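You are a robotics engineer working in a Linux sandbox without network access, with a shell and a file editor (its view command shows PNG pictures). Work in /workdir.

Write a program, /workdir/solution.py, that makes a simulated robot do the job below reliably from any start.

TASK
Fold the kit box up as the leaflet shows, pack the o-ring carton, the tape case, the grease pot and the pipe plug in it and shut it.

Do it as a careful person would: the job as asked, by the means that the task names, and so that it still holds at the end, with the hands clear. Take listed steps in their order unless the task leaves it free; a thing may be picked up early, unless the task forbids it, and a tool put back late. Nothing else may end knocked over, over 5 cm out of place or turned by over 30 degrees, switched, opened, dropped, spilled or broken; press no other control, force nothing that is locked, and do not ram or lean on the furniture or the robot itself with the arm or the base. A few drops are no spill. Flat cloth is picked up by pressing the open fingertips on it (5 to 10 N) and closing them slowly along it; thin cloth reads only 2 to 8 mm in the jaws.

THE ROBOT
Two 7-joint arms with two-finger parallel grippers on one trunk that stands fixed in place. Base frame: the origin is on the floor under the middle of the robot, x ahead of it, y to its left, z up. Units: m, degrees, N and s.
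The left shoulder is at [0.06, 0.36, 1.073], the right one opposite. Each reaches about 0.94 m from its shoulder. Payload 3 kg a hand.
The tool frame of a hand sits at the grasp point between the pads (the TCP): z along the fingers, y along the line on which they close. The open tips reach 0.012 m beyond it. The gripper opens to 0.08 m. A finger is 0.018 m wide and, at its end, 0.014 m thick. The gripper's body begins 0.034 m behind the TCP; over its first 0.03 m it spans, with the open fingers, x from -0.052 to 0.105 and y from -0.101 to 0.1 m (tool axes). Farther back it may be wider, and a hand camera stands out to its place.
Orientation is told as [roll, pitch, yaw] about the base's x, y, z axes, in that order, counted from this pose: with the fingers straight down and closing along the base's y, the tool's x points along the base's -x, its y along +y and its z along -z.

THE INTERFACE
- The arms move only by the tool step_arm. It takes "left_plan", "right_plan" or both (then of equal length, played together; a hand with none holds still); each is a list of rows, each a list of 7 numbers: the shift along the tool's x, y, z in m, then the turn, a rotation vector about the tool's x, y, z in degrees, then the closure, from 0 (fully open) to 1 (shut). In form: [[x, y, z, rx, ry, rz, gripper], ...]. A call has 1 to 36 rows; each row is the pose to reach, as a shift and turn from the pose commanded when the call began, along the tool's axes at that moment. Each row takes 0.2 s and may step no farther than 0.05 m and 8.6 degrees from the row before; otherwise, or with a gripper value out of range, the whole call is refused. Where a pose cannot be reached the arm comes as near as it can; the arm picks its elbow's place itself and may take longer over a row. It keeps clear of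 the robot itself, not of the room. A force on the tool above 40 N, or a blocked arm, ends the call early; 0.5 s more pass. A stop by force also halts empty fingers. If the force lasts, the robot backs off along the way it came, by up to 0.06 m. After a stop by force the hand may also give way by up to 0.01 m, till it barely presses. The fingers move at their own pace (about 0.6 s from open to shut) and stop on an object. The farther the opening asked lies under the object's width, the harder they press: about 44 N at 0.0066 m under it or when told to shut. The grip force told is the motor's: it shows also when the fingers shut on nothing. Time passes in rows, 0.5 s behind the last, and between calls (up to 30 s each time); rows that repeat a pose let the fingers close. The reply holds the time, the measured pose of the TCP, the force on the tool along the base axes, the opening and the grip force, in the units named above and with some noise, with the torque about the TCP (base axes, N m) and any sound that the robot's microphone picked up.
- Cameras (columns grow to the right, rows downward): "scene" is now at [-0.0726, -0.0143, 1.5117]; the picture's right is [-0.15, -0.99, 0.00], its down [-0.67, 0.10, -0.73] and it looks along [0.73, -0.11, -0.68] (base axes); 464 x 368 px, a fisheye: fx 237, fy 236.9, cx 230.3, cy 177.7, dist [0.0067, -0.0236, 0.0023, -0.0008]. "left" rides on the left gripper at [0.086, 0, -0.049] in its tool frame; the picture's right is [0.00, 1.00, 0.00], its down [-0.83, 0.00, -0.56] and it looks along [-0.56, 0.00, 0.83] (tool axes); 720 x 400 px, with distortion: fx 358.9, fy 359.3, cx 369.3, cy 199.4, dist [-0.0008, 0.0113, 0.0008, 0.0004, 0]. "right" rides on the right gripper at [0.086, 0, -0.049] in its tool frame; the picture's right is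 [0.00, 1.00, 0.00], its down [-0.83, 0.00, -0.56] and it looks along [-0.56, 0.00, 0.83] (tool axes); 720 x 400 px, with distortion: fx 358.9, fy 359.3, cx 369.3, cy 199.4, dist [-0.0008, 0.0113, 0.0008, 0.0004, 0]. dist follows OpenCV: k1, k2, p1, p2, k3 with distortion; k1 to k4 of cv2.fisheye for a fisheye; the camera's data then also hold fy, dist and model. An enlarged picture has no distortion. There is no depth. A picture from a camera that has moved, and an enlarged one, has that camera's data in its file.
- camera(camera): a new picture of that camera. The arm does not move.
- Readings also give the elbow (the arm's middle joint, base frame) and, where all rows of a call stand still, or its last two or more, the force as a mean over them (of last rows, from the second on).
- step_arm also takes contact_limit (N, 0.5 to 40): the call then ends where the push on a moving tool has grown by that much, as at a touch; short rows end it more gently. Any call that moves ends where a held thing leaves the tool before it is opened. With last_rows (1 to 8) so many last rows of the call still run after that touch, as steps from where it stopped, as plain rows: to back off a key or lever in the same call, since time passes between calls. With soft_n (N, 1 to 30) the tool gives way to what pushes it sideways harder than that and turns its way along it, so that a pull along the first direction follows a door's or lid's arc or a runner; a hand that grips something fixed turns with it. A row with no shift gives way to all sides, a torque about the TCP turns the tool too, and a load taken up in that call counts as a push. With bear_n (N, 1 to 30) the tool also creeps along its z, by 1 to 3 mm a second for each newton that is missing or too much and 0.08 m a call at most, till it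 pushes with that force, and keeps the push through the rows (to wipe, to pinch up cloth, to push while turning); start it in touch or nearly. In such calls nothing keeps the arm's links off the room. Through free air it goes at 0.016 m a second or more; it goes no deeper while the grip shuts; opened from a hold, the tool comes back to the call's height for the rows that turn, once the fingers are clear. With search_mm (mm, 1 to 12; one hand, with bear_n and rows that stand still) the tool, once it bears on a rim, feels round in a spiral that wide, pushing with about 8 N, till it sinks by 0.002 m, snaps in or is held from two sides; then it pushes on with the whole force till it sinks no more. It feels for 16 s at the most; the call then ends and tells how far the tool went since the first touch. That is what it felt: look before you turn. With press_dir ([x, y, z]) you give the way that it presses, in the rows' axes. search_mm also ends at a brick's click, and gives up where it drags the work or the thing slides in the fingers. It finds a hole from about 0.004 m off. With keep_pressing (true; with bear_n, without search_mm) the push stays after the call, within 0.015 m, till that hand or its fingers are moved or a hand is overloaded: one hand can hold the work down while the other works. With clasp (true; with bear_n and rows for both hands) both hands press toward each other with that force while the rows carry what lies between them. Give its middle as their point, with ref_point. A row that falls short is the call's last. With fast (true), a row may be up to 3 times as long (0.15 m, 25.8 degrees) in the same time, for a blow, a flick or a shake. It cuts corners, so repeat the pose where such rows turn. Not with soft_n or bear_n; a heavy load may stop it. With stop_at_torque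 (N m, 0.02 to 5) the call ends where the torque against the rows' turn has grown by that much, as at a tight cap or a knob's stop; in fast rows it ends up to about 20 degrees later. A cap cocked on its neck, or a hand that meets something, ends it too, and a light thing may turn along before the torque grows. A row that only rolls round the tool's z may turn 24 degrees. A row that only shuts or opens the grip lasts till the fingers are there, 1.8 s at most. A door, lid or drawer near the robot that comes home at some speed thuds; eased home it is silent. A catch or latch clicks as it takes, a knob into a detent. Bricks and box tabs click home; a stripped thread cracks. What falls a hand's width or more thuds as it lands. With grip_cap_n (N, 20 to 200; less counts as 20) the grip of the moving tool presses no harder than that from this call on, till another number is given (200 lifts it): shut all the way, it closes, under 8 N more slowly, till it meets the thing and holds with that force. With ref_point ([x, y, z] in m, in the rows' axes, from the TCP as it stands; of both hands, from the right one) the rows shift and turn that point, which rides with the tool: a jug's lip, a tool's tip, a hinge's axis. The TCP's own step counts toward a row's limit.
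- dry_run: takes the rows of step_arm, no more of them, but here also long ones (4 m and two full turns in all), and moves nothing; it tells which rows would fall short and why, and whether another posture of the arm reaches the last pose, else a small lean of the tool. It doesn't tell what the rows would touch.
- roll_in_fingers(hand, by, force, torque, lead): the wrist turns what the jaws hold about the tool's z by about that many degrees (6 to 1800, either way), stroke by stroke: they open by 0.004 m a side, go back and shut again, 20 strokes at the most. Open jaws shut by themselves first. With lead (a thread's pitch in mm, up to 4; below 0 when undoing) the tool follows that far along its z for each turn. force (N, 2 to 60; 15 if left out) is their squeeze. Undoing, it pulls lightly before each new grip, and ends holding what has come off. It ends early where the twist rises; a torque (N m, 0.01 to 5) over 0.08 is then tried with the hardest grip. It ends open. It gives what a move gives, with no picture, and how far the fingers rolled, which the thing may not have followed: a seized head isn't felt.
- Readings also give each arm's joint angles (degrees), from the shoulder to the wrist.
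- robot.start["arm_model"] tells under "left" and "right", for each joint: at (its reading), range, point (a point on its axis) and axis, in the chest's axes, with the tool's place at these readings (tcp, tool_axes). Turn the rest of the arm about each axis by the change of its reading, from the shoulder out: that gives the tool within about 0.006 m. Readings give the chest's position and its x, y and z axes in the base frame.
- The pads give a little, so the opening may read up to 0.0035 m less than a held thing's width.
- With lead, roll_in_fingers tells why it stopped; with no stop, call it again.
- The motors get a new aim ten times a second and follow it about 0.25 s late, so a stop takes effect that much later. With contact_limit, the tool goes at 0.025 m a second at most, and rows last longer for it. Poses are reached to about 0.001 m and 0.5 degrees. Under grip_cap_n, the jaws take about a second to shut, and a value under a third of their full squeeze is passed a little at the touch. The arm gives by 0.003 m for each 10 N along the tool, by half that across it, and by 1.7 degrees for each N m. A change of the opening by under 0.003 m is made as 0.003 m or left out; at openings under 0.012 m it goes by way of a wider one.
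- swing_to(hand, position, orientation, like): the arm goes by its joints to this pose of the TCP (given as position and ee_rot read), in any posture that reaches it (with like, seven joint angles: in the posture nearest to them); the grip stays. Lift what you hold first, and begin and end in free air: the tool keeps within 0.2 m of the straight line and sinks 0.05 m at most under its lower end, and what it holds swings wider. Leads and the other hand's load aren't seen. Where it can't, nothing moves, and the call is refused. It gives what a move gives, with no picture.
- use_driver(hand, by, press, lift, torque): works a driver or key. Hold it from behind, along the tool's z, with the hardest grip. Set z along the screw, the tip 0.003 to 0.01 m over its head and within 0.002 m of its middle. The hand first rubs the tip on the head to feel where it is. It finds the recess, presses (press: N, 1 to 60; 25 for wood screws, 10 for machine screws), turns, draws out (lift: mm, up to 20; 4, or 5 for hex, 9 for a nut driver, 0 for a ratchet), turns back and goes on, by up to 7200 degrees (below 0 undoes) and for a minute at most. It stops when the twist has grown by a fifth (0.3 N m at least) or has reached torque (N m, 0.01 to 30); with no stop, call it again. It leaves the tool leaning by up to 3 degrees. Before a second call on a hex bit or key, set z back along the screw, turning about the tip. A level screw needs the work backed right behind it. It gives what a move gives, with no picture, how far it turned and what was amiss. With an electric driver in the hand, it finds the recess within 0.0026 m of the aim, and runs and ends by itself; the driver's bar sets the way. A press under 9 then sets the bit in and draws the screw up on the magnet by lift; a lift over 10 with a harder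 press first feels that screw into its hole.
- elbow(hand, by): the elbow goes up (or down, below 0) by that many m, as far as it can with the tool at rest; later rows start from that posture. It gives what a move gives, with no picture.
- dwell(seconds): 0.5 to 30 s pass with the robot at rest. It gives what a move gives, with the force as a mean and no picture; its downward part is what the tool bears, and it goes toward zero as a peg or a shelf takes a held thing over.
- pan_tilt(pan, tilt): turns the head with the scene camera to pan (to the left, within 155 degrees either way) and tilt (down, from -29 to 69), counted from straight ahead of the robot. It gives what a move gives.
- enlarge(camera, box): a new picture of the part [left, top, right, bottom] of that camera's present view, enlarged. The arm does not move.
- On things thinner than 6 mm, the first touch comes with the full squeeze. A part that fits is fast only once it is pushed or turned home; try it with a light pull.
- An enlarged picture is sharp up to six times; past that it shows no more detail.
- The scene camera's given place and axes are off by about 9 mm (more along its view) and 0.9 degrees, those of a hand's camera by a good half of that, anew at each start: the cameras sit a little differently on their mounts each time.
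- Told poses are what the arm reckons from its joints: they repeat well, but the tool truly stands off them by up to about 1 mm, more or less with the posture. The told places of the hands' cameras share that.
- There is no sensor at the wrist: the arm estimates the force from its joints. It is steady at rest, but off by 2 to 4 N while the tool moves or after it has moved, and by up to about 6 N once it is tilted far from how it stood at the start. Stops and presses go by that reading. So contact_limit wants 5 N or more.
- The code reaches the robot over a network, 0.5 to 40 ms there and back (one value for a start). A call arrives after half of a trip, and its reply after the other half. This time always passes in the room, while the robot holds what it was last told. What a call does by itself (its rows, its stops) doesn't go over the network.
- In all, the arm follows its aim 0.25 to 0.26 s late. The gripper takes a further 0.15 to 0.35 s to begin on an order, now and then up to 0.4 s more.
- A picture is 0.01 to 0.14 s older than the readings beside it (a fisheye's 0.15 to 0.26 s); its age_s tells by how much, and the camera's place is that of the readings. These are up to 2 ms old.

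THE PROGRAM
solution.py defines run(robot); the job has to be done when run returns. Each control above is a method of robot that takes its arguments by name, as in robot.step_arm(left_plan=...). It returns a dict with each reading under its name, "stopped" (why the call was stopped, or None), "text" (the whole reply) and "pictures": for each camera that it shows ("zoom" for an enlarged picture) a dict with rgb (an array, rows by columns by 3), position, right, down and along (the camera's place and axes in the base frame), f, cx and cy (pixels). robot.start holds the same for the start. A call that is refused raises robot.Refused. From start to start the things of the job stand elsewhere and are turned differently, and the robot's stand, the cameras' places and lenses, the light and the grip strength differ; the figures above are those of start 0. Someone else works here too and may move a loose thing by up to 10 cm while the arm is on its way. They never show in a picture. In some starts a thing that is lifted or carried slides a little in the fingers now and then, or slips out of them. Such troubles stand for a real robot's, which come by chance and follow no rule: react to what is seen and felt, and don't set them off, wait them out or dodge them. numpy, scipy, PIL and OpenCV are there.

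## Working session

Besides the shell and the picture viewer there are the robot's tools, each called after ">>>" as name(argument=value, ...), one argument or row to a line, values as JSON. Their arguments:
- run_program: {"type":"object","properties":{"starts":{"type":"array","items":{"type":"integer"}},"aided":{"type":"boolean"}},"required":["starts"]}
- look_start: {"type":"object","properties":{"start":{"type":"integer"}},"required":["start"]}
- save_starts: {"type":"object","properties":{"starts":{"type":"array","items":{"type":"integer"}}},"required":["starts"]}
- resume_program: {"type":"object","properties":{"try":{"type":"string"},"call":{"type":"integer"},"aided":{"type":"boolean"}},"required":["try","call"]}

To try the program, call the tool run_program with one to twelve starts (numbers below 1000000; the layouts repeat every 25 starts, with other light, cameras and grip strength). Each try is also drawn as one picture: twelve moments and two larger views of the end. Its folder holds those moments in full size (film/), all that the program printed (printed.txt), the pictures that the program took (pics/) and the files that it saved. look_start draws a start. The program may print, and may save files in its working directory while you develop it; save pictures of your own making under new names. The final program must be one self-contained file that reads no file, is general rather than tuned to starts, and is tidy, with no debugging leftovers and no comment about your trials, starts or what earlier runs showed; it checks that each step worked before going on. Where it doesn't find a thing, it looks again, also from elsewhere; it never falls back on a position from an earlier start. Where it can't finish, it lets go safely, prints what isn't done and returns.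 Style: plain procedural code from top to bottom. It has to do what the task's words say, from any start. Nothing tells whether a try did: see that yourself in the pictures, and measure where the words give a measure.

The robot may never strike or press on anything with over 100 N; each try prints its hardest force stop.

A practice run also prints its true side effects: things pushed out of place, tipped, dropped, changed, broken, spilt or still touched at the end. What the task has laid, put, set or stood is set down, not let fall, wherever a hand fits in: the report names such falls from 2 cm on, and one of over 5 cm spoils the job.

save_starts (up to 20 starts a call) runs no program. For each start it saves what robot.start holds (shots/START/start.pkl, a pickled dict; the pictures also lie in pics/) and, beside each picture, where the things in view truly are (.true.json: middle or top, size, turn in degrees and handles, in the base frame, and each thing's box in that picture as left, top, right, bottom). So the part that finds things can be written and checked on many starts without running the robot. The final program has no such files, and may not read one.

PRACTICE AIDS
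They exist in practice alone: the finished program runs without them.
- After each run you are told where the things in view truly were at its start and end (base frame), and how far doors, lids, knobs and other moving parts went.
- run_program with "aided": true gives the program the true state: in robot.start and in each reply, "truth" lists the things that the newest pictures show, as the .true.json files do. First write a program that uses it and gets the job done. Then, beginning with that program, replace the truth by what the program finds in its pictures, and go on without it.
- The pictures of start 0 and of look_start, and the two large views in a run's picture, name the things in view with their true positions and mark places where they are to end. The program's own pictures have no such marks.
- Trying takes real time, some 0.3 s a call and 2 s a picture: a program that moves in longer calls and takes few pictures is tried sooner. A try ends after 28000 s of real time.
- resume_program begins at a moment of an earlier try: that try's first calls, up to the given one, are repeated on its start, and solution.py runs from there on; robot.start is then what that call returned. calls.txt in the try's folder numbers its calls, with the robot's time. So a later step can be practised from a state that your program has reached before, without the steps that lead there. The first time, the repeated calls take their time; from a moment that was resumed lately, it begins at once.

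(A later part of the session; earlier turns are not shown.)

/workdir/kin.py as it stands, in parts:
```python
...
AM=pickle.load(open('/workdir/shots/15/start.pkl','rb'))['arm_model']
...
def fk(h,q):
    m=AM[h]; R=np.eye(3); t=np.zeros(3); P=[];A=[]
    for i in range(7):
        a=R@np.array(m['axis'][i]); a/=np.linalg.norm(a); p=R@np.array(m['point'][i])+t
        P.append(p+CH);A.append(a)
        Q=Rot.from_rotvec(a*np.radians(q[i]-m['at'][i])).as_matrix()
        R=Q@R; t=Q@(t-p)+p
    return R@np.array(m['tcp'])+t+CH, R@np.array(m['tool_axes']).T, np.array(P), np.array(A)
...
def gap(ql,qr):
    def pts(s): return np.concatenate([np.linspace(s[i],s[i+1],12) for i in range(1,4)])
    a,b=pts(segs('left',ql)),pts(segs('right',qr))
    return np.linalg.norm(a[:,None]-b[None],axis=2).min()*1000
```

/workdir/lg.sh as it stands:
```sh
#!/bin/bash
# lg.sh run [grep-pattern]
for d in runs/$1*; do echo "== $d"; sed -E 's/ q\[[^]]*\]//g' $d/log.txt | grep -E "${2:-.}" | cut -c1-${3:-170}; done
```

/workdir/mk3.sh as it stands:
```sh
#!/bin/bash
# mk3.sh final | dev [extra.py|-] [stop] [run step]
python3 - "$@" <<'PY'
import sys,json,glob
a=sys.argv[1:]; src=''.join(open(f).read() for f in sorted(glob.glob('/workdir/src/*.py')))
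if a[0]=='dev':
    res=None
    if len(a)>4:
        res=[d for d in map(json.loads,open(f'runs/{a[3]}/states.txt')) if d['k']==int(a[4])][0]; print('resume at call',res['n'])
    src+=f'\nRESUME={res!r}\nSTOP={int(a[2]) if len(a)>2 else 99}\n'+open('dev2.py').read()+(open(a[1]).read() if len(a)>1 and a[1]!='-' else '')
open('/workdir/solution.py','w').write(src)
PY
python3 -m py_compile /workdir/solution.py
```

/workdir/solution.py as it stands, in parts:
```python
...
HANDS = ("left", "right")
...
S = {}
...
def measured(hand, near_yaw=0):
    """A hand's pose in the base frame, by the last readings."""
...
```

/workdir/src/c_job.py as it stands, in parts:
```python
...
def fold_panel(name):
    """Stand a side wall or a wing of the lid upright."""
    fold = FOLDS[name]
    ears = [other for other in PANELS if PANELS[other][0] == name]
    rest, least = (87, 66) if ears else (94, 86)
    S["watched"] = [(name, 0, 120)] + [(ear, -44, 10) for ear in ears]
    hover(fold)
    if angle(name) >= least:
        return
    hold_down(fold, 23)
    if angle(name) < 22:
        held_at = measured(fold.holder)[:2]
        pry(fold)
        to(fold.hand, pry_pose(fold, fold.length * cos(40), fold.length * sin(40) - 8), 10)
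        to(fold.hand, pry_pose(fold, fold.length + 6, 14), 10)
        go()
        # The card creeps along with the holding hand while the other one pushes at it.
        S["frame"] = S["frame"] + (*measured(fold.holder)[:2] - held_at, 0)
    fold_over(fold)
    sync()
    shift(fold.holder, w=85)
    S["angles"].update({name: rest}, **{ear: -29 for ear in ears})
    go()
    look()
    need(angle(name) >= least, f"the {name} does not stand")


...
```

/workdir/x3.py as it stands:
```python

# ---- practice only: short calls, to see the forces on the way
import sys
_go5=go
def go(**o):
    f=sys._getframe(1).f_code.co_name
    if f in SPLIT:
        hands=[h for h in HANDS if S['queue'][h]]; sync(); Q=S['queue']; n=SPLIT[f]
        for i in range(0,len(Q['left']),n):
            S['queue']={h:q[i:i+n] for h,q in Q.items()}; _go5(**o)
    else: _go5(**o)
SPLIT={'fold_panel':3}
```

```bash
cd /workdir && ./lg.sh 065 . 150
```

```text
== runs/065_start381
== 4 @23 fold up the left side wall
#24 t=53 L[-37 79 85] F[-0 0 -1] g60.5 R[46 -133 84] F[-1 -2 0] g79.9 | RBE=-28 RFE=-30 RS=86 box[1.0 0.3 0.2]
#25 t=55 L[-26.2 40 85] F[-1 1 -1] g60.5 R[32 -101 85] F[-1 -2 -0] g79.9 |  box[1.0 0.3 0.2]
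   look@27 moved [0.9 -0.0 -0.1] sup 0.72 LS=0(1.2) LFE=0(0.8) LBE=0(1.3) err [-0.3 -0.1 -0.2] home 10
#28 t=58 L[-25.3 40 5.9] F[-4 1 14] g60.5 |  box[0.1 0.3 0.2]
#29 t=59 L[-25.1 40 5.7] F[-8 0 24] g60.5 R[32 -101 12.1] F[-0 -1 2] g79.9 |  box[0.1 0.3 0.2]
#30 t=60 L[-25.1 40 5.7] F[-7 1 23] g60.5 R[32 -101 1.4] F[-1 -3 2] g79.9 |  box[0.1 0.3 0.2]
#31 t=62 L[-24.5 40 5.8] F[-5 2 22] g60.5 R[33 -93 1.5] F[1 -11 2] g79.9 |  box[0.9 1.0 0.2]
#32 t=63 L[-24.3 43 5.9] F[-4 4 20] g60.5 R[33 -90 4.0] F[3 -12 -0] g79.9 | LS=3 box[0.9 3.8 0.2]
#33 t=64 L[-24.3 44 5.9] F[-3 5 19] g60.5 R[34 -88 13.9] F[5 -13 -1] g79.9 | LS=16 box[0.9 3.8 0.2]
#34 t=65 L[-23.9 44 5.9] F[-3 5 20] g60.5 R[32 -87 14.8] F[-1 -3 -0] g79.9 | LS=5 box[0.9 3.8 0.2]
#35 t=66 L[-23.8 44 5.9] F[-4 5 21] g60.5 R[31 -100 6.1] F[-1 -1 2] g79.9 |  box[0.9 3.8 0.2]
#36 t=67 L[-23.8 44 5.9] F[-3 5 20] g60.5 R[32 -94 1.7] F[1 -1 1] g79.9 |  box[0.9 3.8 0.2]
#37 t=68 L[-23.8 44 5.9] F[-3 5 20] g60.5 R[32 -89 1.8] F[0 -9 1] g79.9 |  box[0.9 3.8 0.2]
#38 t=69 L[-23.7 44 5.9] F[-3 5 20] g60.5 R[32 -86 16.3] F[2 -11 -1] g79.9 | LS=22 box[1.7 4.5 1.2]
#39 t=70 L[-23.6 44 5.9] F[-3 5 20] g60.5 R[32 -79 29.9] F[1 -8 2] g79.9 | LS=40 box[1.7 4.5 1.2]
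#40 t=72 L[-23.6 44 5.9] F[-2 5 20] g60.5 R[32 -71 37] F[1 -12 4] g79.9 | LS=53 box[1.7 4.5 1.2]
#41 t=73 L[-23.6 44 5.9] F[-3 4 20] g60.5 R[32 -83 25.2] F[-1 -2 -1] g79.9 | LS=32 box[1.7 4.5 1.2]
#42 t=74 L[-23.6 44 5.9] F[-2 4 20] g60.5 R[32 -101 15.7] F[-0 -2 2] g79.9 | LS=24 box[1.7 4.5 1.2]
#43 t=75 L[-25.2 40 5.9] F[-2 4 20] g60.5 R[30 -109 61] F[1 -0 0] g0.0 |  box[0.0 0.3 1.2]
#44 t=76 L[-25.2 40 5.9] F[-2 4 20] g60.5 R[31 -121 60] F[1 0 -1] g0.0 |  box[0.0 0.3 1.2]
#45 t=77 L[-25.1 39 5.9] F[-1 4 19] g60.5 R[32 -133 60] F[1 -3 -0] g0.0 |  box[0.0 0.3 1.2]
#46 t=78 L[-25.1 39 5.9] F[-2 4 20] g60.5 R[31 -145 61] F[0 -1 1] g0.0 |  box[0.0 0.3 1.2]
#47 t=80 L[-25.1 39 5.9] F[-2 3 21] g60.5 R[32 -149 8.4] F[0 -1 3] g0.0 |  box[0.0 0.3 1.2]
#48 t=81 L[-25.1 39 5.9] F[-2 4 19] g60.5 R[32 -137 14.4] F[-1 -3 1] g0.0 | LS=28 box[0.0 0.3 1.2]
#49 t=82 L[-25.1 39 5.9] F[-2 4 20] g60.5 R[32 -123 31] F[1 -11 5] g0.0 | LS=54 box[0.0 0.3 1.2]
#50 t=83 L[-25.1 39 5.9] F[-2 4 20] g60.5 R[32 -101 37] F[-1 -6 1] g0.0 | LS=83 box[0.0 0.3 1.2]
#51 t=84 L[-25.1 39 5.9] F[-1 4 19] g60.5 R[32 -85 35] F[-1 -5 3] g0.0 | LS=108 box[0.0 0.3 1.2]
#52 t=85 L[-25.1 39 5.9] F[-1 4 20] g60.5 R[32 -72 28.3] F[0 -4 4] g0.0 | LS=132 box[0.0 0.3 1.2]
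#53 t=86 L[-25.1 39 5.9] F[-1 4 20] g60.5 R[32 -68 23.7] F[-1 -11 12] g0.0 | LBE=-13 LFE=-13 LS=142 box[0.0 0.3 1.2]
#54 t=87 L[-25.0 39 6.0] F[-1 5 19] g60.5 R[32 -64 19.4] F[-2 -15 20] g0.0 | LBE=-36 LFE=-36 LS=150 box[0.0 0.3 1.2]
#55 t=88 L[-25.0 39 6.0] F[-0 5 19] g60.5 R[32 -62 16.1] F[-3 -14 21] g0.0 | LBE=-62 LFE=-56 LS=156 box[0.0 0.3 1.2]
#56 t=90 L[-25.0 40 6.0] F[-0 5 19] g60.5 R[32 -62 16.0] F[-3 -14 21] g0.0 |  box[0.0 0.3 1.2]
#57 t=91 L[-25.0 40 6.0] F[-0 5 19] g60.5 R[32 -62 16.0] F[-2 -14 21] g0.0 |  box[0.0 0.3 1.2]
#58 t=92 L[-25.0 40 6.0] F[-0 5 19] g60.5 R[32 -62 16.0] F[-3 -14 21] g0.0 |  box[0.0 0.3 1.2]
#59 t=93 L[-25.0 40 6.0] F[-0 5 19] g60.5 R[32 -62 16.0] F[-2 -14 21] g0.0 |  box[0.0 0.3 1.2]
#60 t=94 L[-25.0 40 5.9] F[-2 5 20] g60.5 R[32 -73 28.2] F[1 -4 2] g0.0 | LBE=-34 LFE=-30 LS=131 box[0.0 0.3 1.2]
#61 t=95 L[-25.0 40 5.9] F[-2 5 20] g60.5 R[32 -106 41] F[-0 -3 -1] g0.0 | LS=91 box[0.0 0.3 1.2]
#62 t=96 L[-28.4 36 25.1] F[1 1 -1] g60.5 R[32 -116 86] F[-1 -1 1] g0.0 |  box[-0.7 -0.4 1.2]
#63 t=97 L[-27.7 36 85] F[0 2 -1] g60.5 R[32 -115 86] F[0 -1 1] g0.0 |  box[-0.7 -0.4 1.2]
   look@65 moved [-0.7 0.2 0.3] sup 0.55 LS=92(1.1) LFE=-28(1.3) LBE=-34(0.9) err [0.4 0.3 -0.9] home 16
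real 100
```

```bash
cd /workdir && grep -E "^#(28|29|30|43|44) " runs/064_start381/log.txt | cut -c1-220; echo; grep -E "^#(19|20|29|30|39|40|41) " runs/057_start31/log.txt | cut -c1-220; echo; for r in 064_start381 063_start331 064_start382 057_start26 057_start33; do sed -n '/== 3 /,/== 4 /p' runs/$r/log.txt | grep "^#" | sed -n 3p | cut -c1-220; done; echo; grep -E "^#(54|55|63|64) " runs/059_start100/log.txt | cut -c1-220;  grep -A1 -E "^#(55|64) " runs/059_start100/log.txt | grep STOP | cut -c1-100
```

```text
#28 t=59 L[-25.6 40 6.1] F[-4 -1 14] g60.5 q[17, 48, 19, 95, 8, 43, -109] |  box[-0.2 1.0 0.5]
#29 t=67 L[-24.0 44 5.8] F[-2 4 18] g60.5 q[17, 48, 19, 95, 7, 43, -108] R[32 -72 37] F[1 -11 6] g79.9 q[0, 26, 20, 131, -19, 24, -101] | LS=51 box[1.3 5.2 1.5]
#30 t=75 L[-23.8 44 5.8] F[-2 3 18] g60.5 q[17, 48, 19, 95, 7, 43, -108] R[32 -70 24.4] F[1 -2 1] g0.0 q[13, 25, 8, 135, 2, 13, -29] | LS=23 box[2.0 4.5 1.5]
#43 t=99 L[-25.2 40 6.0] F[-3 -1 14] g59.8 q[4, 53, 33, 95, -10, 43, -98] |  box[-0.2 -0.7 -0.4]
#44 t=106 L[-24.4 41 6.3] F[-2 1 2] g60.1 q[5, 53, 33, 95, -10, 43, -98] R[33 -67 27.0] F[1 -1 5] g0.0 q[22, 26, 0, 133, 14, 14, -38] | LS=134 box[2.1 4.1 0.6]

#19 t=28 R[25.9 -41 4.1] F[-4 -5 16] g59.9 q[7, 26, 11, 141, -6, 4, -22] |  box[0.6 -0.2 -0.2]
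#20 t=36 L[-27.0 83 37] F[-1 -0 0] g79.9 q[42, 40, -4, 101, 6, 39, -9] R[27.9 -44 4.7] F[-2 1 -0] g59.9 q[6, 26, 12, 141, -6, 5, -24] |  box[0.5 -17.2 -0.2]
#29 t=52 R[25.5 -42 1.5] F[-1 -4 13] g59.9 q[8, 26, 11, 144, -1, 2, -27] |  box[0.8 -0.4 -0.2]
#30 t=60 L[-26.6 84 37] F[-0 1 1] g79.9 q[42, 40, -2, 102, 4, 39, -7] R[26.4 -44 1.6] F[-0 -1 -0] g59.9 q[6, 25, 12, 145, -2, 1, -28] |  box[1.4 -8.2 1.8]

#19 t=34 L[-26.0 71 38] F[-0 8 -0] g79.9 q[38, 41, -4, 99, 7, 40, -14] R[26.3 -42 4.5] F[-2 -10 24] g60.1 q[13, 31, 9, 131, -2, 10, -24] | RS=60 box[1.1 -1.0 0.2]
#19 t=33 L[-26.4 71 39] F[-3 9 3] g80.0 q[22, 42, 14, 98, -12, 42, -2] R[26.8 -42 4.5] F[-4 -7 24] g60.0 q[12, 31, 10, 130, -4, 10, -23] | RS=59 box[-1.1 -0.6 0.7]
#22 t=40 L[-26.0 70 38] F[-1 7 1] g80.1 q[28, 41, 17, 102, -15, 40, 8] R[26.3 -43 4.4] F[-3 -7 23] g59.9 q[9, 23, 11, 148, 18, 0, -45] | RS=62 box[0.8 0.4 0.4]
#20 t=38 L[-26.5 71 38] F[-3 5 1] g80.1 q[45, 40, -6, 100, 9, 40, -12] R[26.0 -42 4.3] F[-3 -7 23] g60.3 q[5, 27, 12, 141, -11, 5, -18] | RS=58 box[-0.9 -0.7 0.8]
#20 t=38 L[-26.2 72 37] F[-0 6 4] g80.1 q[32, 36, -3, 109, 6, 36, -22] R[26.2 -42 4.3] F[-1 -9 24] g59.9 q[16, 34, 12, 126, -16, 12, -3] | RS=57 box[0.2 -2.0 0.4]

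#55 t=120 L[-24.9 40 29.8] F[0 -2 2] g60.0 q[-118, -47, 142, 102, 58, 59, -140] |  box[1.6 0.3 -0.5]
#64 t=135 L[-26.5 40 27.3] F[1 -0 0] g60.0 q[-119, -46, 143, 102, 57, 59, -140] |  box[1.2 0.2 -0.4]
```

```bash
cd /workdir && cat kin.py | head -60; cat clash.py | head -60; cat fake2.py
```

```text
import numpy as np, pickle
from scipy.spatial.transform import Rotation as Rot
AM=pickle.load(open('/workdir/shots/15/start.pkl','rb'))['arm_model']
CH=np.array([0,0,1.073])
def fk(h,q):
    m=AM[h]; R=np.eye(3); t=np.zeros(3); P=[];A=[]
    for i in range(7):
        a=R@np.array(m['axis'][i]); a/=np.linalg.norm(a); p=R@np.array(m['point'][i])+t
        P.append(p+CH);A.append(a)
        Q=Rot.from_rotvec(a*np.radians(q[i]-m['at'][i])).as_matrix()
        R=Q@R; t=Q@(t-p)+p
    return R@np.array(m['tcp'])+t+CH, R@np.array(m['tool_axes']).T, np.array(P), np.array(A)
def ik(h,q,p,Rg,it=12,pull=0.0,q0=None):
    q=np.array(q,float); rng=np.array(AM[h]['range'])
    for _ in range(it):
        x,R,P,A=fk(h,q)
        e=np.r_[p-x,Rot.from_matrix(Rg@R.T).as_rotvec()*.3]
        J=np.r_[np.cross(A,x-P).T,A.T*.3]
        Ji=J.T@np.linalg.inv(J@J.T+1e-5*np.eye(6))
        dq=Ji@e
        if pull: dq+=(np.eye(7)-Ji@J)@np.radians(q0-q)*pull
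        q=np.clip(q+np.degrees(dq)*min(1,.3/max(np.abs(dq).max(),1e-9)),rng[:,0],rng[:,1])
        if np.linalg.norm(e)<1e-4 and not pull: break
    x,R,P,A=fk(h,q)
    return q,np.linalg.norm(p-x)*1000,np.degrees(Rot.from_matrix(Rg@R.T).magnitude())
def segs(h,q):
    x,R,P,A=fk(h,q); return [P[1],P[3],P[5],P[6],x-R[:,2]*.1]
def gap(ql,qr):
    def pts(s): return np.concatenate([np.linspace(s[i],s[i+1],12) for i in range(1,4)])
    a,b=pts(segs('left',ql)),pts(segs('right',qr))
    return np.linalg.norm(a[:,None]-b[None],axis=2).min()*1000
# offline hand-hand clearance
import numpy as np
def cloud(gap):
    P=[]
    def box(x0,x1,y0,y1,h0,h1,s=8):
        g=np.stack(np.meshgrid(*[np.linspace(a,b,max(2,int((b-a)/s)+1)) for a,b in((x0,x1),(y0,y1),(h0,h1))],indexing='ij'),-1)
        m=np.ones(g.shape[:3],bool); m[1:-1,1:-1,1:-1]=False; P.append(g[m])
    for s in(1,-1):
        a,b=sorted((s*gap/2,s*(gap/2+14))); box(-9,9,a,b,0,23)
        a,b=sorted((s*gap/2,s*(gap/2+24))); box(-10,10,a,b,23,46)
    box(-24,24,-101,101,46,70); box(-32,32,-101,101,70,120)
    box(-52,-28,-15,15,46,96); box(24,105,-24,24,49,105)
    t=np.radians(np.arange(0,360,12))
    for h in range(120,260,10): P.append(np.c_[48*np.cos(t),48*np.sin(t),t*0+h])
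    return np.concatenate(P)
def world(p,tool):
    tcp,A=tool(p); c=cloud(p[6]); return tcp*1000+np.c_[c[:,0],c[:,1],12-c[:,2]]@A.T
def clearance(pl,pr,tool):
    if np.hypot(*(pl[:2]-pr[:2]))>330: return 99
    from scipy.spatial import cKDTree
    return cKDTree(world(pl,tool)).query(world(pr,tool),distance_upper_bound=99)[0].min().clip(0,99)
# offline: row limits, hand clearance, with stubbed perception.  fake2.py [stock]  (stock: take_stock before each step)
import numpy as np, sys, os, glob, json
from scipy.spatial.transform import Rotation as Rot
sys.path.insert(0,'/workdir'); import clash
G={}
for f in sorted(glob.glob('/workdir/src/*.py')): exec(compile(open(f).read(),f,'exec'),G)
S=G['S']; np.set_printoptions(precision=0,suppress=True)
class R:
    class Refused(Exception): pass
    t=0; gap={'left':80,'right':80}; obj=9
    def __init__(s): s.start=s.rep()
    def rep(s,P=None):
        d={'t':s.t,'stopped':None,'text':'t: click'}
        for h in('left','right'):
            d.update({h+'_position':[.41,.05 if h=='left' else -.37,1.06],h+'_ee_rot':[0,0,0],h+'_grip_width':max(s.gap[h],s.obj)/1000,h+'_contact_force':[0,0,19],h+'_joint angles':G['USUAL_JOINTS'][h]})
            if P and h in P: d[h+'_position']=P[h]
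        return d
    def step_arm(s,**k):
        P={}
        for h in('left','right'):
            if h+'_plan' in k:
                Q=np.array([[0]*7]+k[h+'_plan']); assert len(Q)<=37
                d=np.linalg.norm(np.diff(Q[:,:3],axis=0),axis=1).max(); r=Rot.from_rotvec(Q[:,3:6],degrees=True); a=np.degrees((r[:-1].inv()*r[1:]).magnitude()).max()
                if d>.0499 or a>8.59: print('BAD ROW',h,d,a,s.t)
                n=len(Q)-1; s.gap[h]=80*(1-Q[-1,6]); o,A=G['tool'](S['aim'][h]); P[h]=o+A@Q[-1,:3]
        s.t+=n*.2+.5; return s.rep(P)
    def elbow(s,**k): return s.rep()
r=R()
def survey(): S['corner']=np.array([265,141,-45.]); S['frame']=np.array([640,-30,-30.]); G['to']('left',G['pose']((-200,0),100,0)); G['to']('right',G['pose']((40,0),100,180)); G['go']()
TH={'o-ring carton':((871,-244),-32),'tape case':((950,-295),0),'grease pot':((828,-320),0),'pipe plug':((905,-375),0)}
def spot(p,name,near,radius,tumbled=False):
    pl,tu=(S['frame'][:2]+G['turned'](G['THINGS'][name][3],S['frame'][2]),0) if radius==110 else (np.array(TH[name][0],float),TH[name][1])
    S['things'][name]=G['SimpleNamespace'](place=pl,turn=tu,roll=0,size=G['thing_size'](name,0))
    if radius==130: r.obj=G['plan_grip'](name)[1]
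    return True
G.update(look=lambda *a,**k: 0,photo=lambda h:None,judge=lambda p,f:(f,1,S['angles']),spot=spot)
G['STEPS'][:2]=[('survey',survey)]
play0=G['play']
def play(**k):
    Q=S['queue']; n=max(map(len,Q.values())); worst=(99,)
    for i in range(n):
        p=[(Q[h][min(i,len(Q[h])-1)] if Q[h] else S['aim'][h]) for h in('left','right')]
        c=clash.clearance(*p,G['tool'])
        if c<worst[0]: worst=(c,G['to_frame'](p[0]).round(),G['to_frame'](p[1]).round())
        if G['stretch'](p[1])>706: print('FAR',G['stretch'](p[1]),G['to_frame'](p[1]))
    if worst[0]<10: print('  CLOSE',round(worst[0]),*worst[1:])
    return play0(**k)
G['play']=play
def persist(step,*a):
    print(step.__name__,*a,round(r.t))
    if len(sys.argv)>1 and S['corner'] is not None: G['take_stock']()
    S['attempt']=0; step(*a)
G['persist']=persist
G['run'](r); print('sim time',r.t)
```

```bash
cd /workdir && diff -r keep/src_063 src | cut -c1-150
python3 - <<'E'
import kin, numpy as np
np.set_printoptions(precision=0,suppress=True)
for n,ql,qr in [('381 a1',[17,48,19,95,7,43,-108],[13,25,8,135,2,13,-29]),('381 a2 stop',[5,53,33,95,-10,43,-98],[22,26,0,133,14,14,-38]),
 ('31 stop',[42,40,-4,101,6,39,-9],[6,26,12,141,-6,5,-24]),('31 stop2',[42,40,-2,102,4,39,-7],[6,25,12,145,-2,1,-28]),
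 ('26 ok',[45,40,-6,100,9,40,-12],[5,27,12,141,-11,5,-18]),('382 ok',[28,41,17,102,-15,40,8],[9,23,11,148,18,0,-45]),('381 ok',[38,41,-4,99,7,40,-14],[13,31,9,131,-2,10,-24])]:
    print(n,round(kin.gap(ql,qr)),'elbows',kin.fk('left',ql)[2][3]*1000,kin.fk('right',qr)[2][3]*1000)
print(np.array(kin.AM['right']['range']).T)
E
```

```text
diff -r keep/src_063/b_see.py src/b_see.py
328c328
< def look(hands=HANDS, otherwise=None):
---
> def look(hands=HANDS, otherwise=None, least=0.35):
330c330
<     With otherwise its outline has to match well, or the folds are taken to have sprung back to those angles."""
---
>     Otherwise gives the angles that the folds have if they have sprung back; its outline has to match those less."""
338c338
<     if otherwise and share < 0.52:
---
>     if otherwise and share < max(0.45, fit_box(pictures, frame, {**angles, **otherwise})[1]):
341c341
<     need(share > 0.35, "the box is not seen where it was")
---
>     need(share > least, "the box is not seen where it was")
diff -r keep/src_063/c_job.py src/c_job.py
213a214
>         held_at = measured(fold.holder)[:2]
216a218,220
>         go()
>         # The card creeps along with the holding hand while the other one pushes at it.
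>         S["frame"] = S["frame"] + (*measured(fold.holder)[:2] - held_at, 0)
400c404
<         go(grip_cap_n=20)
---
>         play(grip_cap_n=20)
406c410
<         go(grip_cap_n=200)
---
>         play(grip_cap_n=200)
583c587
<     look(HANDS, {"back wall": 57, "lid": 50, "flap": 65})
---
>     look(HANDS, {"back wall": 52, "lid": 42, "flap": 68})
746c750
<         look()
---
>         look(least=0.2)
381 a1 172 elbows [ 327.  250. 1227.] [ 260. -302. 1325.]
381 a2 stop 169 elbows [ 349.  290. 1208.] [ 257. -280. 1321.]
31 stop 163 elbows [ 262.  186. 1262.] [ 268. -321. 1322.]
31 stop2 161 elbows [ 260.  184. 1262.] [ 264. -321. 1325.]
26 ok 155 elbows [ 254.  178. 1262.] [ 273. -324. 1318.]
382 ok 147 elbows [ 284.  213. 1260.] [ 253. -314. 1332.]
381 ok 154 elbows [ 276.  199. 1258.] [ 284. -295. 1302.]
[[-164.  -99. -164.    6. -164.  -33. -209.]
 [ 164.   99.  164.  174.  164.  179.  119.]]
```

```bash
cd /workdir && sed -n '/== 3 /,/== 4 /p' runs/057_start31/log.txt | sed -E 's/; the commanded.*//' | cut -c1-200; cat runs/057_start31/calls.txt | sed -n 18,22p | cut -c1-200
```

```text
== 3 @15 fold up the right side wall
#16 t=25 L[-26.1 100 85] F[0 0 0] g79.9 q[41, 35, -5, 101, 7, 45, -12] R[25.9 -42 84] F[-0 -1 -3] g59.9 q[2, 13, 18, 144, 0, 15, -26] |  box[0.8 -0.0 -0.2]
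   look@18 moved [0.2 0.2 0.0] sup 0.75 RS=0(1.3) RFE=0(1.2) RBE=0(0.7) err [-0.2 0.6 0.2] home 4
#19 t=28 R[25.9 -41 4.1] F[-4 -5 16] g59.9 q[7, 26, 11, 141, -6, 4, -22] |  box[0.6 -0.2 -0.2]
#20 t=36 L[-27.0 83 37] F[-1 -0 0] g79.9 q[42, 40, -4, 101, 6, 39, -9] R[27.9 -44 4.7] F[-2 1 -0] g59.9 q[6, 26, 12, 141, -6, 5, -24] |  box[0.5 -17.2 -0.2]
   STOP stopped in row 36 (right hand): the force on the tool passed its limit at 40 N (the readings are from after the stop)
TROUBLE 20 a move ended early
#21 t=39 L[-27.3 85 101] F[-1 -0 -0] g79.9 q[42, 33, -4, 102, 5, 45, -9] R[27.1 -45 100] F[-1 1 -0] g74.0 q[-2, 10, 22, 144, 2, 18, -29] |  box[-2.3 -17.2 -0.2]
#22 t=44 L[-199 1.7 210] F[-2 1 -0] g79.9 q[45, -4, 1, 137, 0, 47, 1] R[69 0.2 210] F[1 0 -3] g79.9 q[-4, 8, 23, 123, -4, 50, -113] |  box[-2.3 -17.2 -0.2]
   look@25 moved [-2.7 -17.9 -0.1] sup 0.81 RS=6(1.4) RFE=0(1.1) RBE=-2(1.4) err [-0.8 -0.2 0.1] home 17
#26 t=48 L[-26.1 102 85] F[0 1 -0] g79.9 q[40, 35, -3, 102, 5, 44, -10] R[24.8 -42 84] F[1 -1 1] g59.9 q[4, 11, 16, 147, 4, 14, -29] |  box[0.4 0.7 -0.1]
   look@28 moved [0.3 0.4 0.1] sup 0.73 RS=0(1.3) RFE=0(1.2) RBE=-2(0.7) err [-0.2 -0.2 0.2] home 16
#29 t=52 R[25.5 -42 1.5] F[-1 -4 13] g59.9 q[8, 26, 11, 144, -1, 2, -27] |  box[0.8 -0.4 -0.2]
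#30 t=60 L[-26.6 84 37] F[-0 1 1] g79.9 q[42, 40, -2, 102, 4, 39, -7] R[26.4 -44 1.6] F[-0 -1 -0] g59.9 q[6, 25, 12, 145, -2, 1, -28] |  box[1.4 -8.2 1.8]
   STOP stopped in row 36 (right hand): the force on the tool passed its limit at 40 N (the readings are from after the stop)
TROUBLE 30 a move ended early
#31 t=63 L[-26.5 84 100] F[1 2 1] g79.9 q[42, 33, -2, 103, 4, 45, -7] R[26.3 -45 99] F[-1 -0 -1] g74.0 q[-1, 8, 21, 148, 6, 15, -32] |  box[0.7 -7.5 1.8]
#32 t=67 L[-201 0.9 210] F[-2 1 0] g79.9 q[44, -4, 4, 138, 1, 46, 3] R[70 -0.1 209] F[-1 -1 0] g79.9 q[-2, 5, 20, 126, -2, 49, -115] |  box[0.7 -7.5 1.8]
   look@35 moved [0.0 -7.6 2.0] sup 0.87 RS=0(1.4) RFE=0(1.1) RBE=0(1.4) err [-0.6 0.4 0.2] home 33
Traceback (most recent call last):
  File "solution.py", line 1483, in run
    try: _run(robot)
         ~~~~^^^^^^^
  File "solution.py", line 1403, in run
    persist(step, *arguments)
    ~~~~~~~^^^^^^^^^^^^^^^^^^
  File "solution.py", line 1478, in persist
    try: return _persist(step,*a)
                ~~~~~~~~^^^^^^^^^
  File "solution.py", line 1370, in persist
    take_stock()
    ~~~~~~~~~~^^
  File "solution.py", line 1362, in take_stock
    drag()
    ~~~~^^
  File "solution.py", line 673, in drag
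    fingers = [("left", -200, 0)] + [("right", 40, 180)] * (angle("right side") < 20)
                                    ~~~~~~~~~~~~~~~~~~~~~^~~~~~~~~~~~~~~~~~~~~~~~~~~~
TypeError: can't multiply sequence by non-int of type 'numpy.bool'

18 25.0 s camera
19 28.4 s step_arm
20 36.1 s step_arm
21 39.4 s step_arm
22 43.8 s step_arm
```

```bash
cd /workdir && cat > x4.py <<'E'

# ---- practice only: resume inside a step
_p4=_persist
def _persist(step,*a):
    if not D.get('fixed'):
        D['fixed']=1
        for h in HANDS: S['aim'][h]=measured(h,YAWS[h]+S['frame'][2])
        S['angles'].update(ANGLES); D['n']=CALL
        for t in S['robot'].start.get('truth',[]):
            if t['name']=='kit box': S['frame']=np.array([t['centre'][0]*1000,t['centre'][1]*1000,t['yaw']-90.])
    return _p4(step,*a)
E
(cat x3.py x4.py; echo "YAWS={'left':-90,'right':180}; ANGLES={'left side':22}; CALL=42; SPLIT={'fold_panel':2}") > x5.py; sed -i 's/    if angle(name) < 22:/    if angle(name) < 22:/' src/c_job.py; ./mk3.sh dev x5.py 4 064_start381 4; sed -i 's/if angle(name) < 22:/if angle(name) < 15:/' solution.py
```

```text
resume at call 23
```

>>> resume_program(
  try="064_start381",
  call=42,
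  aided=true,
)

```text
start 381: the program ran to its end; ended at 128 s after 36 calls; force stops 0; side effects: none; picture: runs/066_start381/film.png
truly, at the start (base frame, m): kit box middle [0.605, -0.089, 0.761], turned 50.0 degrees; o-ring carton middle [0.85, -0.279, 0.775], turned -43.0 degrees; kit box inside top [0.604, -0.087, 0.763], turned 50.0 degrees; tape case middle [0.917, -0.344, 0.774], turned -43.0 degrees; grease pot middle [0.793, -0.341, 0.775], turned -43.0 degrees; pipe plug middle [0.861, -0.404, 0.775], turned -28.0 degrees; clear check valve middle [0.724, 0.158, 0.791], turned 21.0 degrees; outlet union nut middle [0.746, 0.101, 0.791], turned 21.0 degrees; outlet tailpiece middle [0.753, 0.084, 0.791], turned -159.0 degrees; inlet union nut middle [0.702, 0.215, 0.791], turned -159.0 degrees; inlet tailpiece middle [0.695, 0.232, 0.791], turned 21.0 degrees; kit box right back ear middle [0.599, 0.06, 0.761], turned to -0.0 degrees (shut 90.0, open 0.0); kit box left side middle [0.534, -0.174, 0.761], turned to -0.0 degrees (shut 90.0, open 0.0); kit box right side middle [0.676, -0.003, 0.761], turned to -0.0 degrees (shut 90.0, open 0.0); kit box left front ear middle [0.613, -0.239, 0.761], turned to 0.0 degrees (shut 90.0, open 0.0); kit box right lid wing middle [0.516, 0.116, 0.761], turned to 0.0 degrees (shut 90.0, open 0.0)
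truly, at the end (base frame, m): kit box middle [0.583, -0.088, 0.762], turned 48.0 degrees; o-ring carton middle [0.85, -0.279, 0.775], turned -43.0 degrees; kit box inside top [0.581, -0.086, 0.763], turned 48.0 degrees; kit box left side middle [0.525, -0.151, 0.786], turned to 91.5 degrees (shut 90.0, open 0.0); kit box right side middle [0.642, -0.022, 0.786], turned to 85.5 degrees (shut 90.0, open 0.0); kit box left front ear middle [0.589, -0.228, 0.786], turned to -29.4 degrees (shut 90.0, open 0.0); kit box right back ear middle [0.579, 0.053, 0.784], turned to -28.3 degrees (shut 90.0, open 0.0); kit box back wall middle [0.508, -0.02, 0.762], turned to -0.0 degrees (shut 90.0, open 0.0); kit box left back ear middle [0.444, -0.098, 0.786], turned to -33.0 degrees (shut 90.0, open 0.0); kit box right front ear middle [0.725, -0.077, 0.784], turned to -30.4 degrees (shut 90.0, open 0.0); kit box front wall middle [0.657, -0.155, 0.762], turned to 0.0 degrees (shut 90.0, open 0.0); kit box wall top middle [0.678, -0.174, 0.762], turned to -0.0 degrees (shut 90.0, open 0.0); kit box inner wall middle [0.698, -0.192, 0.762], turned to -0.0 degrees (shut 90.0, open 0.0); kit box lid middle [0.437, 0.044, 0.762], turned to -0.0 degrees (shut 90.0, open 0.0); kit box right lid wing middle [0.502, 0.121, 0.762], turned to 0.0 degrees (shut 90.0, open 0.0); outlet union nut middle [0.746, 0.101, 0.791], turned 21.0 degrees
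truly, parts that move: kit box right back ear turns from 90 (shut) to 0 (open) degrees: -0 at the start, -28.3 to -0 on the way, -28.3 at the end; kit box left side turns from 90 (shut) to 0 (open) degrees: -0 at the start, -0 to 155.4 on the way, 91.5 at the end; kit box right side turns from 90 (shut) to 0 (open) degrees: -0 at the start, -0 to 85.6 on the way, 85.5 at the end; kit box left front ear turns from 90 (shut) to 0 (open) degrees: 0 at the start, -55.2 to 0 on the way, -29.4 at the end; kit box right lid wing turns from 90 (shut) to 0 (open) degrees: 0 at the start, 0 to 0 on the way, 0 at the end; kit box front wall turns from 90 (shut) to 0 (open) degrees: 0 at the start, 0 to 0 on the way, 0 at the end; kit box right front ear turns from 90 (shut) to 0 (open) degrees: -30.4 at the start, -30.4 to -30.4 on the way, -30.4 at the end; kit box wall top turns from 90 (shut) to 0 (open) degrees: -0 at the start, -0 to -0 on the way, -0 at the end
The box is folded, packed and shut.
```

```bash
cd /workdir && cut -c1-200 runs/066*/log.txt | head -40
```

```text
== 4 @23 fold up the left side wall
#43 t=96 L[-25.8 40 85] F[-1 0 -2] g60.1 q[1, 44, 37, 97, -7, 49, -98] R[31 -101 85] F[-0 -0 -0] g79.9 q[6, 14, 13, 138, -5, 27, -114] | LS=23 RBE=-28 RFE=-30 RS=86 box[0.0 0.0 0.0]
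   look@45 moved [0.7 -0.9 0.1] sup 0.58 LS=22(1.3) LFE=0(0.8) LBE=0(1.3) err [-0.1 -1.1 0.1] home 14
#46 t=100 L[-25.1 39 6.1] F[-3 -1 15] g60.1 q[4, 53, 33, 95, -10, 43, -99] |  box[-0.7 0.9 -0.1]
#47 t=101 L[-24.9 39 6.0] F[-6 -2 22] g60.1 q[4, 53, 33, 95, -10, 43, -99] R[31 -109 81] F[-0 -1 2] g0.0 q[8, 14, 11, 140, -3, 24, -100] |  box[-0.7 0.9 -0.1]
#48 t=102 L[-24.8 39 6.0] F[-5 -1 21] g60.1 q[4, 53, 33, 95, -10, 43, -99] R[31 -119 76] F[-1 -1 -0] g0.0 q[10, 13, 9, 142, 0, 21, -86] |  box[-0.7 0.9 -0.1]
#49 t=103 L[-24.7 39 6.0] F[-6 -1 22] g60.1 q[4, 53, 33, 95, -10, 43, -99] R[31 -128 71] F[1 -2 1] g0.0 q[11, 13, 7, 144, 3, 18, -72] |  box[-0.7 0.9 -0.1]
#50 t=104 L[-24.6 39 6.0] F[-6 -1 22] g60.1 q[5, 53, 33, 94, -10, 43, -99] R[32 -136 67] F[0 -1 2] g0.0 q[12, 13, 6, 146, 7, 16, -60] |  box[-0.7 0.9 -0.1]
#51 t=105 L[-24.5 39 6.0] F[-5 -1 22] g60.1 q[5, 53, 33, 94, -10, 43, -99] R[32 -146 62] F[-0 -2 1] g0.0 q[14, 12, 4, 148, 12, 13, -48] |  box[-0.7 0.9 -0.1]
#52 t=106 L[-24.3 40 5.9] F[-4 -2 21] g60.1 q[5, 53, 33, 94, -10, 43, -99] R[32 -150 34] F[0 -2 1] g0.0 q[13, 17, 5, 148, 15, 8, -44] |  box[0.0 1.5 -0.1]
#53 t=107 L[-24.3 40 5.9] F[-4 -2 21] g60.1 q[5, 53, 33, 94, -10, 43, -99] R[32 -145 7.9] F[-1 -2 -0] g0.0 q[13, 22, 6, 146, 16, 5, -44] |  box[0.0 1.5 -0.1]
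#54 t=108 L[-24.1 40 5.9] F[-4 -2 21] g60.1 q[5, 53, 33, 94, -10, 43, -99] R[31 -137 14.6] F[1 -4 0] g0.0 q[14, 22, 5, 145, 15, 7, -43] | LS=25 box[0.0 1.5 -0.1]
#55 t=108 L[-23.7 40 6.0] F[-3 0 20] g60.1 q[5, 53, 33, 94, -10, 43, -98] R[32 -129 26.6] F[1 -8 0] g0.0 q[16, 20, 4, 144, 14, 9, -42] | LS=42 box[0.8 2.2 0.9]
#56 t=109 L[-23.6 40 6.0] F[-2 -0 20] g60.1 q[5, 53, 33, 94, -10, 43, -98] R[32 -117 34] F[-1 -8 3] g0.0 q[17, 20, 3, 142, 14, 11, -40] | LS=60 box[0.8 2.2 0.9]
#57 t=110 L[-23.5 40 6.0] F[-2 0 20] g60.1 q[5, 53, 33, 94, -10, 43, -98] R[32 -102 37] F[1 -4 3] g0.0 q[18, 21, 2, 140, 13, 12, -39] | LS=79 box[0.8 2.2 0.9]
#58 t=111 L[-23.4 40 6.0] F[-2 0 19] g60.1 q[5, 53, 33, 94, -10, 43, -98] R[32 -91 35] F[-1 -6 0] g0.0 q[21, 22, 0, 138, 14, 13, -39] | LS=95 box[0.8 2.2 0.9]
#59 t=112 L[-23.4 40 6.0] F[-2 0 20] g60.1 q[5, 53, 33, 94, -10, 43, -98] R[32 -81 32] F[-0 -5 4] g0.0 q[22, 23, 0, 136, 14, 14, -38] | LS=113 box[0.8 2.2 0.9]
#60 t=113 L[-23.3 41 6.0] F[-2 0 20] g60.1 q[5, 53, 33, 94, -10, 43, -98] R[32 -73 28.3] F[-0 -5 4] g0.0 q[22, 25, 0, 135, 14, 14, -38] | LS=128 box[0.8 2.2 0.9]
#61 t=114 L[-23.3 41 6.0] F[-1 1 19] g60.1 q[5, 53, 33, 94, -10, 43, -98] R[32 -69 25.2] F[-1 -8 6] g0.0 q[22, 26, 0, 134, 14, 13, -38] | LBE=-3 LFE=-3 LS=136 box[0.8 2.2 0.9]
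#62 t=115 L[-23.2 41 6.0] F[-1 1 19] g60.1 q[5, 53, 33, 94, -10, 43, -98] R[32 -66 22.1] F[-2 -12 13] g0.0 q[22, 26, 0, 133, 14, 13, -38] | LBE=-16 LFE=-16 LS=143 box[0.8 2.2 0.9]
#63 t=116 L[-23.2 41 6.0] F[-0 1 18] g60.1 q[5, 53, 33, 94, -10, 43, -98] R[32 -64 19.1] F[-3 -14 20] g0.0 q[22, 27, 0, 133, 14, 13, -38] | LBE=-31 LFE=-31 LS=148 box[0.8 2.2 0.9]
#64 t=116 L[-23.1 41 6.0] F[-1 2 19] g60.1 q[5, 53, 33, 94, -10, 43, -98] R[32 -62 15.8] F[-3 -11 17] g0.0 q[23, 28, 0, 132, 14, 12, -37] | LBE=-59 LFE=-55 LS=155 box[0.8 2.2 0.9]
#65 t=118 L[-23.1 41 6.0] F[-0 1 19] g60.1 q[5, 53, 33, 94, -10, 43, -98] R[32 -62 15.7] F[-3 -11 17] g0.0 q[23, 28, 0, 132, 14, 12, -37] |  box[0.8 2.2 0.9]
#66 t=118 L[-23.2 41 6.0] F[-0 1 19] g60.1 q[5, 53, 33, 94, -10, 43, -98] R[32 -62 15.7] F[-3 -11 17] g0.0 q[23, 28, 0, 132, 14, 12, -37] |  box[0.8 2.2 0.9]
#67 t=119 L[-23.2 41 6.0] F[-0 1 18] g60.1 q[5, 53, 33, 94, -10, 43, -98] R[32 -62 15.7] F[-3 -11 17] g0.0 q[23, 28, 0, 132, 14, 12, -37] | LBE=-61 box[0.8 2.2 0.9]
#68 t=120 L[-23.1 41 6.0] F[-0 1 18] g60.1 q[5, 53, 33, 94, -10, 43, -98] R[32 -62 15.7] F[-3 -10 17] g0.0 q[23, 28, 0, 132, 14, 12, -37] |  box[0.8 2.2 0.9]
#69 t=121 L[-23.1 41 6.0] F[-0 1 19] g60.1 q[5, 53, 33, 94, -10, 43, -98] R[32 -62 15.7] F[-3 -10 17] g0.0 q[23, 28, 0, 132, 14, 12, -37] |  box[0.8 2.2 0.9]
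#70 t=122 L[-23.1 41 6.0] F[-0 1 18] g60.1 q[5, 53, 33, 94, -10, 43, -98] R[32 -62 15.7] F[-3 -10 17] g0.0 q[23, 28, 0, 132, 14, 12, -37] |  box[1.5 2.9 0.9]
#71 t=123 L[-23.1 41 6.0] F[-0 1 18] g60.1 q[5, 53, 33, 94, -10, 43, -98] R[32 -62 15.7] F[-3 -10 17] g0.0 q[23, 28, 0, 132, 14, 12, -37] |  box[1.5 2.9 0.9]
#72 t=124 L[-23.1 41 6.0] F[-1 1 19] g60.1 q[5, 53, 33, 94, -10, 43, -98] R[32 -74 28.0] F[2 -3 1] g0.0 q[22, 25, 0, 135, 14, 13, -38] | LBE=-33 LFE=-29 LS=126 box[1.5 2.9 0.9]
#73 t=125 L[-23.1 41 6.0] F[-1 2 19] g60.1 q[5, 53, 33, 94, -10, 43, -98] R[32 -95 36] F[-1 -2 0] g0.0 q[21, 22, 1, 139, 14, 12, -39] | LS=92 box[1.5 2.9 0.9]
#74 t=126 L[-23.1 41 6.0] F[-1 2 19] g60.1 q[5, 53, 33, 94, -10, 43, -98] R[31 -117 45] F[1 -0 0] g0.0 q[19, 18, 2, 143, 15, 12, -41] |  box[1.5 2.9 0.9]
#75 t=127 L[-25.6 39 25.5] F[1 2 -2] g60.1 q[4, 51, 34, 96, -9, 44, -98] R[32 -117 85] F[-0 -2 1] g0.0 q[20, 12, 0, 144, 12, 18, -38] |  box[0.8 2.2 0.9]
#76 t=128 L[-26.1 39 85] F[1 2 -3] g60.1 q[1, 45, 37, 97, -7, 49, -98] R[32 -117 84] F[-1 -2 0] g0.0 q[20, 12, 0, 144, 12, 18, -38] |  box[0.8 2.2 0.9]
   look@78 moved [-0.1 3.0 0.5] sup 0.74 LS=94(1.2) LFE=-32(1.3) LBE=-34(0.9) err [-0.1 1.2 -0.5] home 18
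real 71
```

```bash
cd /workdir && grep -E "^#(116|121|123|128|89|92|51|54) " runs/064_start381/log.txt | cut -c1-200; grep -E "^#(57|62|64|69) " runs/063_start316/log.txt | cut -c1-200; grep -E "^#(82|83|94) " runs/064_start382/log.txt | cut -c1-200; echo; grep -h -A0 "STOP" runs/05[679]*/log.txt runs/06[34]*/log.txt | sed -E 's/row [0-9]+//; s/; the comm.*//; s/[0-9]+ N.*//' | sort | uniq -c; grep -h "^   !" runs/05[679]*/log.txt runs/06[34]*/log.txt | sed -E 's/[0-9.]+/N/g' | cut -c1-150| sort | uniq -c | sort -rn | head -12
```

```text
#51 t=123 L[-196 -21.0 99] F[2 1 -3] g79.9 q[-16, 17, 54, 139, -26, 33, 13] R[75 -44 207] F[1 -3 1] g79.6 q[17, 17, 5, 110, -2, 54, -114] |  box[3.3 -31 -3.9]
#54 t=128 L[-200 -1.3 100] F[0 1 -3] g79.9 q[-17, 17, 54, 140, -26, 33, 13] R[73 -7.6 207] F[-1 -3 0] g79.6 q[17, 17, 5, 110, -2, 54, -114] |  box[0.1 -2.9 -0.8]
#89 t=212 L[-197 -8.9 99] F[-0 -1 -4] g79.9 q[-11, 15, 49, 140, -22, 32, 10] R[70 -0.1 207] F[-0 -1 1] g79.9 q[-2, 24, 28, 103, -13, 57, -111] |  box[-0.1 -14.9 -2.4]
#92 t=218 L[-199 -2.6 99] F[0 1 -2] g79.9 q[-10, 15, 48, 140, -21, 32, 9] R[69 18.2 207] F[-1 -1 2] g79.9 q[-2, 24, 28, 103, -13, 57, -112] |  box[1.1 -5.2 -0.7]
#116 t=264 L[-200 -0.7 209] F[-0 2 -3] g79.9 q[-27, -9, 66, 137, 11, 47, -11] R[70 0.3 207] F[-0 -3 1] g79.9 q[2, 18, 21, 110, -8, 53, -110] |  box[-65 7.5 -5.2]
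#121 t=271 L[-197 -0.6 3.5] F[0 0 -2] g79.9 q[-8, 26, 35, 146, -50, 19, 24] R[134 4.6 207] F[0 -1 2] g79.9 q[2, 18, 21, 110, -8, 53, -110] |  box[2.3 -0.1 1.1]
#123 t=276 L[-200 -0.3 210] F[0 0 -2] g79.9 q[-21, -25, 58, 147, 28, 50, -33] R[69 0.3 211] F[1 -3 1] g79.9 q[6, 14, 22, 116, -7, 52, -100] |  box[2.3 -0.1 1.1]
#128 t=283 L[-141 -20.5 3.3] F[-0 0 -0] g79.9 q[9, 28, 25, 137, -34, 21, 20] R[67 -0.9 211] F[-0 -3 0] g79.9 q[6, 14, 22, 116, -6, 52, -100] |  box[50 -6.0 2.7]
#57 t=151 L[-200 0.4 210] F[-0 3 2] g80.0 q[18, -10, 15, 144, 4, 46, -12] R[71 -0.6 210] F[-0 -0 1] g79.8 q[16, 23, 12, 102, -6, 56, -108] |  box[-77 2.8 -3.3]
#62 t=158 L[-171 -4.7 3.2] F[-3 3 1] g80.0 q[22, 18, 6, 154, -12, 9, -6] R[148 5.7 210] F[0 0 0] g79.8 q[16, 23, 12, 102, -6, 56, -107] |  box[21.1 -1.4 0.3]
#64 t=162 L[-200 0.3 210] F[-2 -0 1] g80.0 q[18, -24, 11, 157, 6, 46, -22] R[70 -0.5 210] F[2 1 0] g79.8 q[21, 19, 14, 108, -6, 54, -97] |  box[21.1 -1.4 0.3]
#69 t=170 L[-140 -10.3 100] F[-3 3 1] g80.0 q[18, 5, 14, 147, -3, 28, -10] R[49 1.4 210] F[1 0 -0] g79.8 q[21, 19, 14, 108, -6, 54, -97] |  box[49 -4.4 0.1]
#82 t=232 R[-148 -54 3.8] F[-0 -5 21] g79.5 q[38, 19, -1, 154, 22, 3, -30] |  box[0.2 -1.9 -0.5]
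#83 t=234 L[-271 39 2.2] F[-1 -0 -2] g80.1 q[10, 29, 30, 139, -46, 19, -54] R[-148 -54 4.1] F[1 -0 3] g79.8 q[38, 19, -1, 154, 22, 3, -30] |  box[0.2 -1.9 -0.5]
#94 t=259 L[-249 40 30] F[-13 1 6] g80.1 q[22, 23, 22, 138, -24, 21, -70] R[-144 -52 3.4] F[7 -4 25] g79.5 q[36, 19, 0, 154, 20, 2, -28] | flap=45 box[5.8 -3.1 -1.5]

      5    STOP stopped in  (left hand): the force on the tool passed its limit at 
     19    STOP stopped in  (right hand): the force on the tool changed by as much as was asked
      7    STOP stopped in  (right hand): the force on the tool passed its limit at 
      2    STOP stopped in  (right hand): the held thing left the tool
     32 --
     39    ! heard: click, click
      4    ! left hand out of reach, approached as far as the arm can: row N (row N: the arm would meet the other arm; short by N m and N degrees)
      1    ! right hand out of reach, approached as far as the arm can: row N (row N: the arm would meet the other arm; short by N m and N degrees)
```

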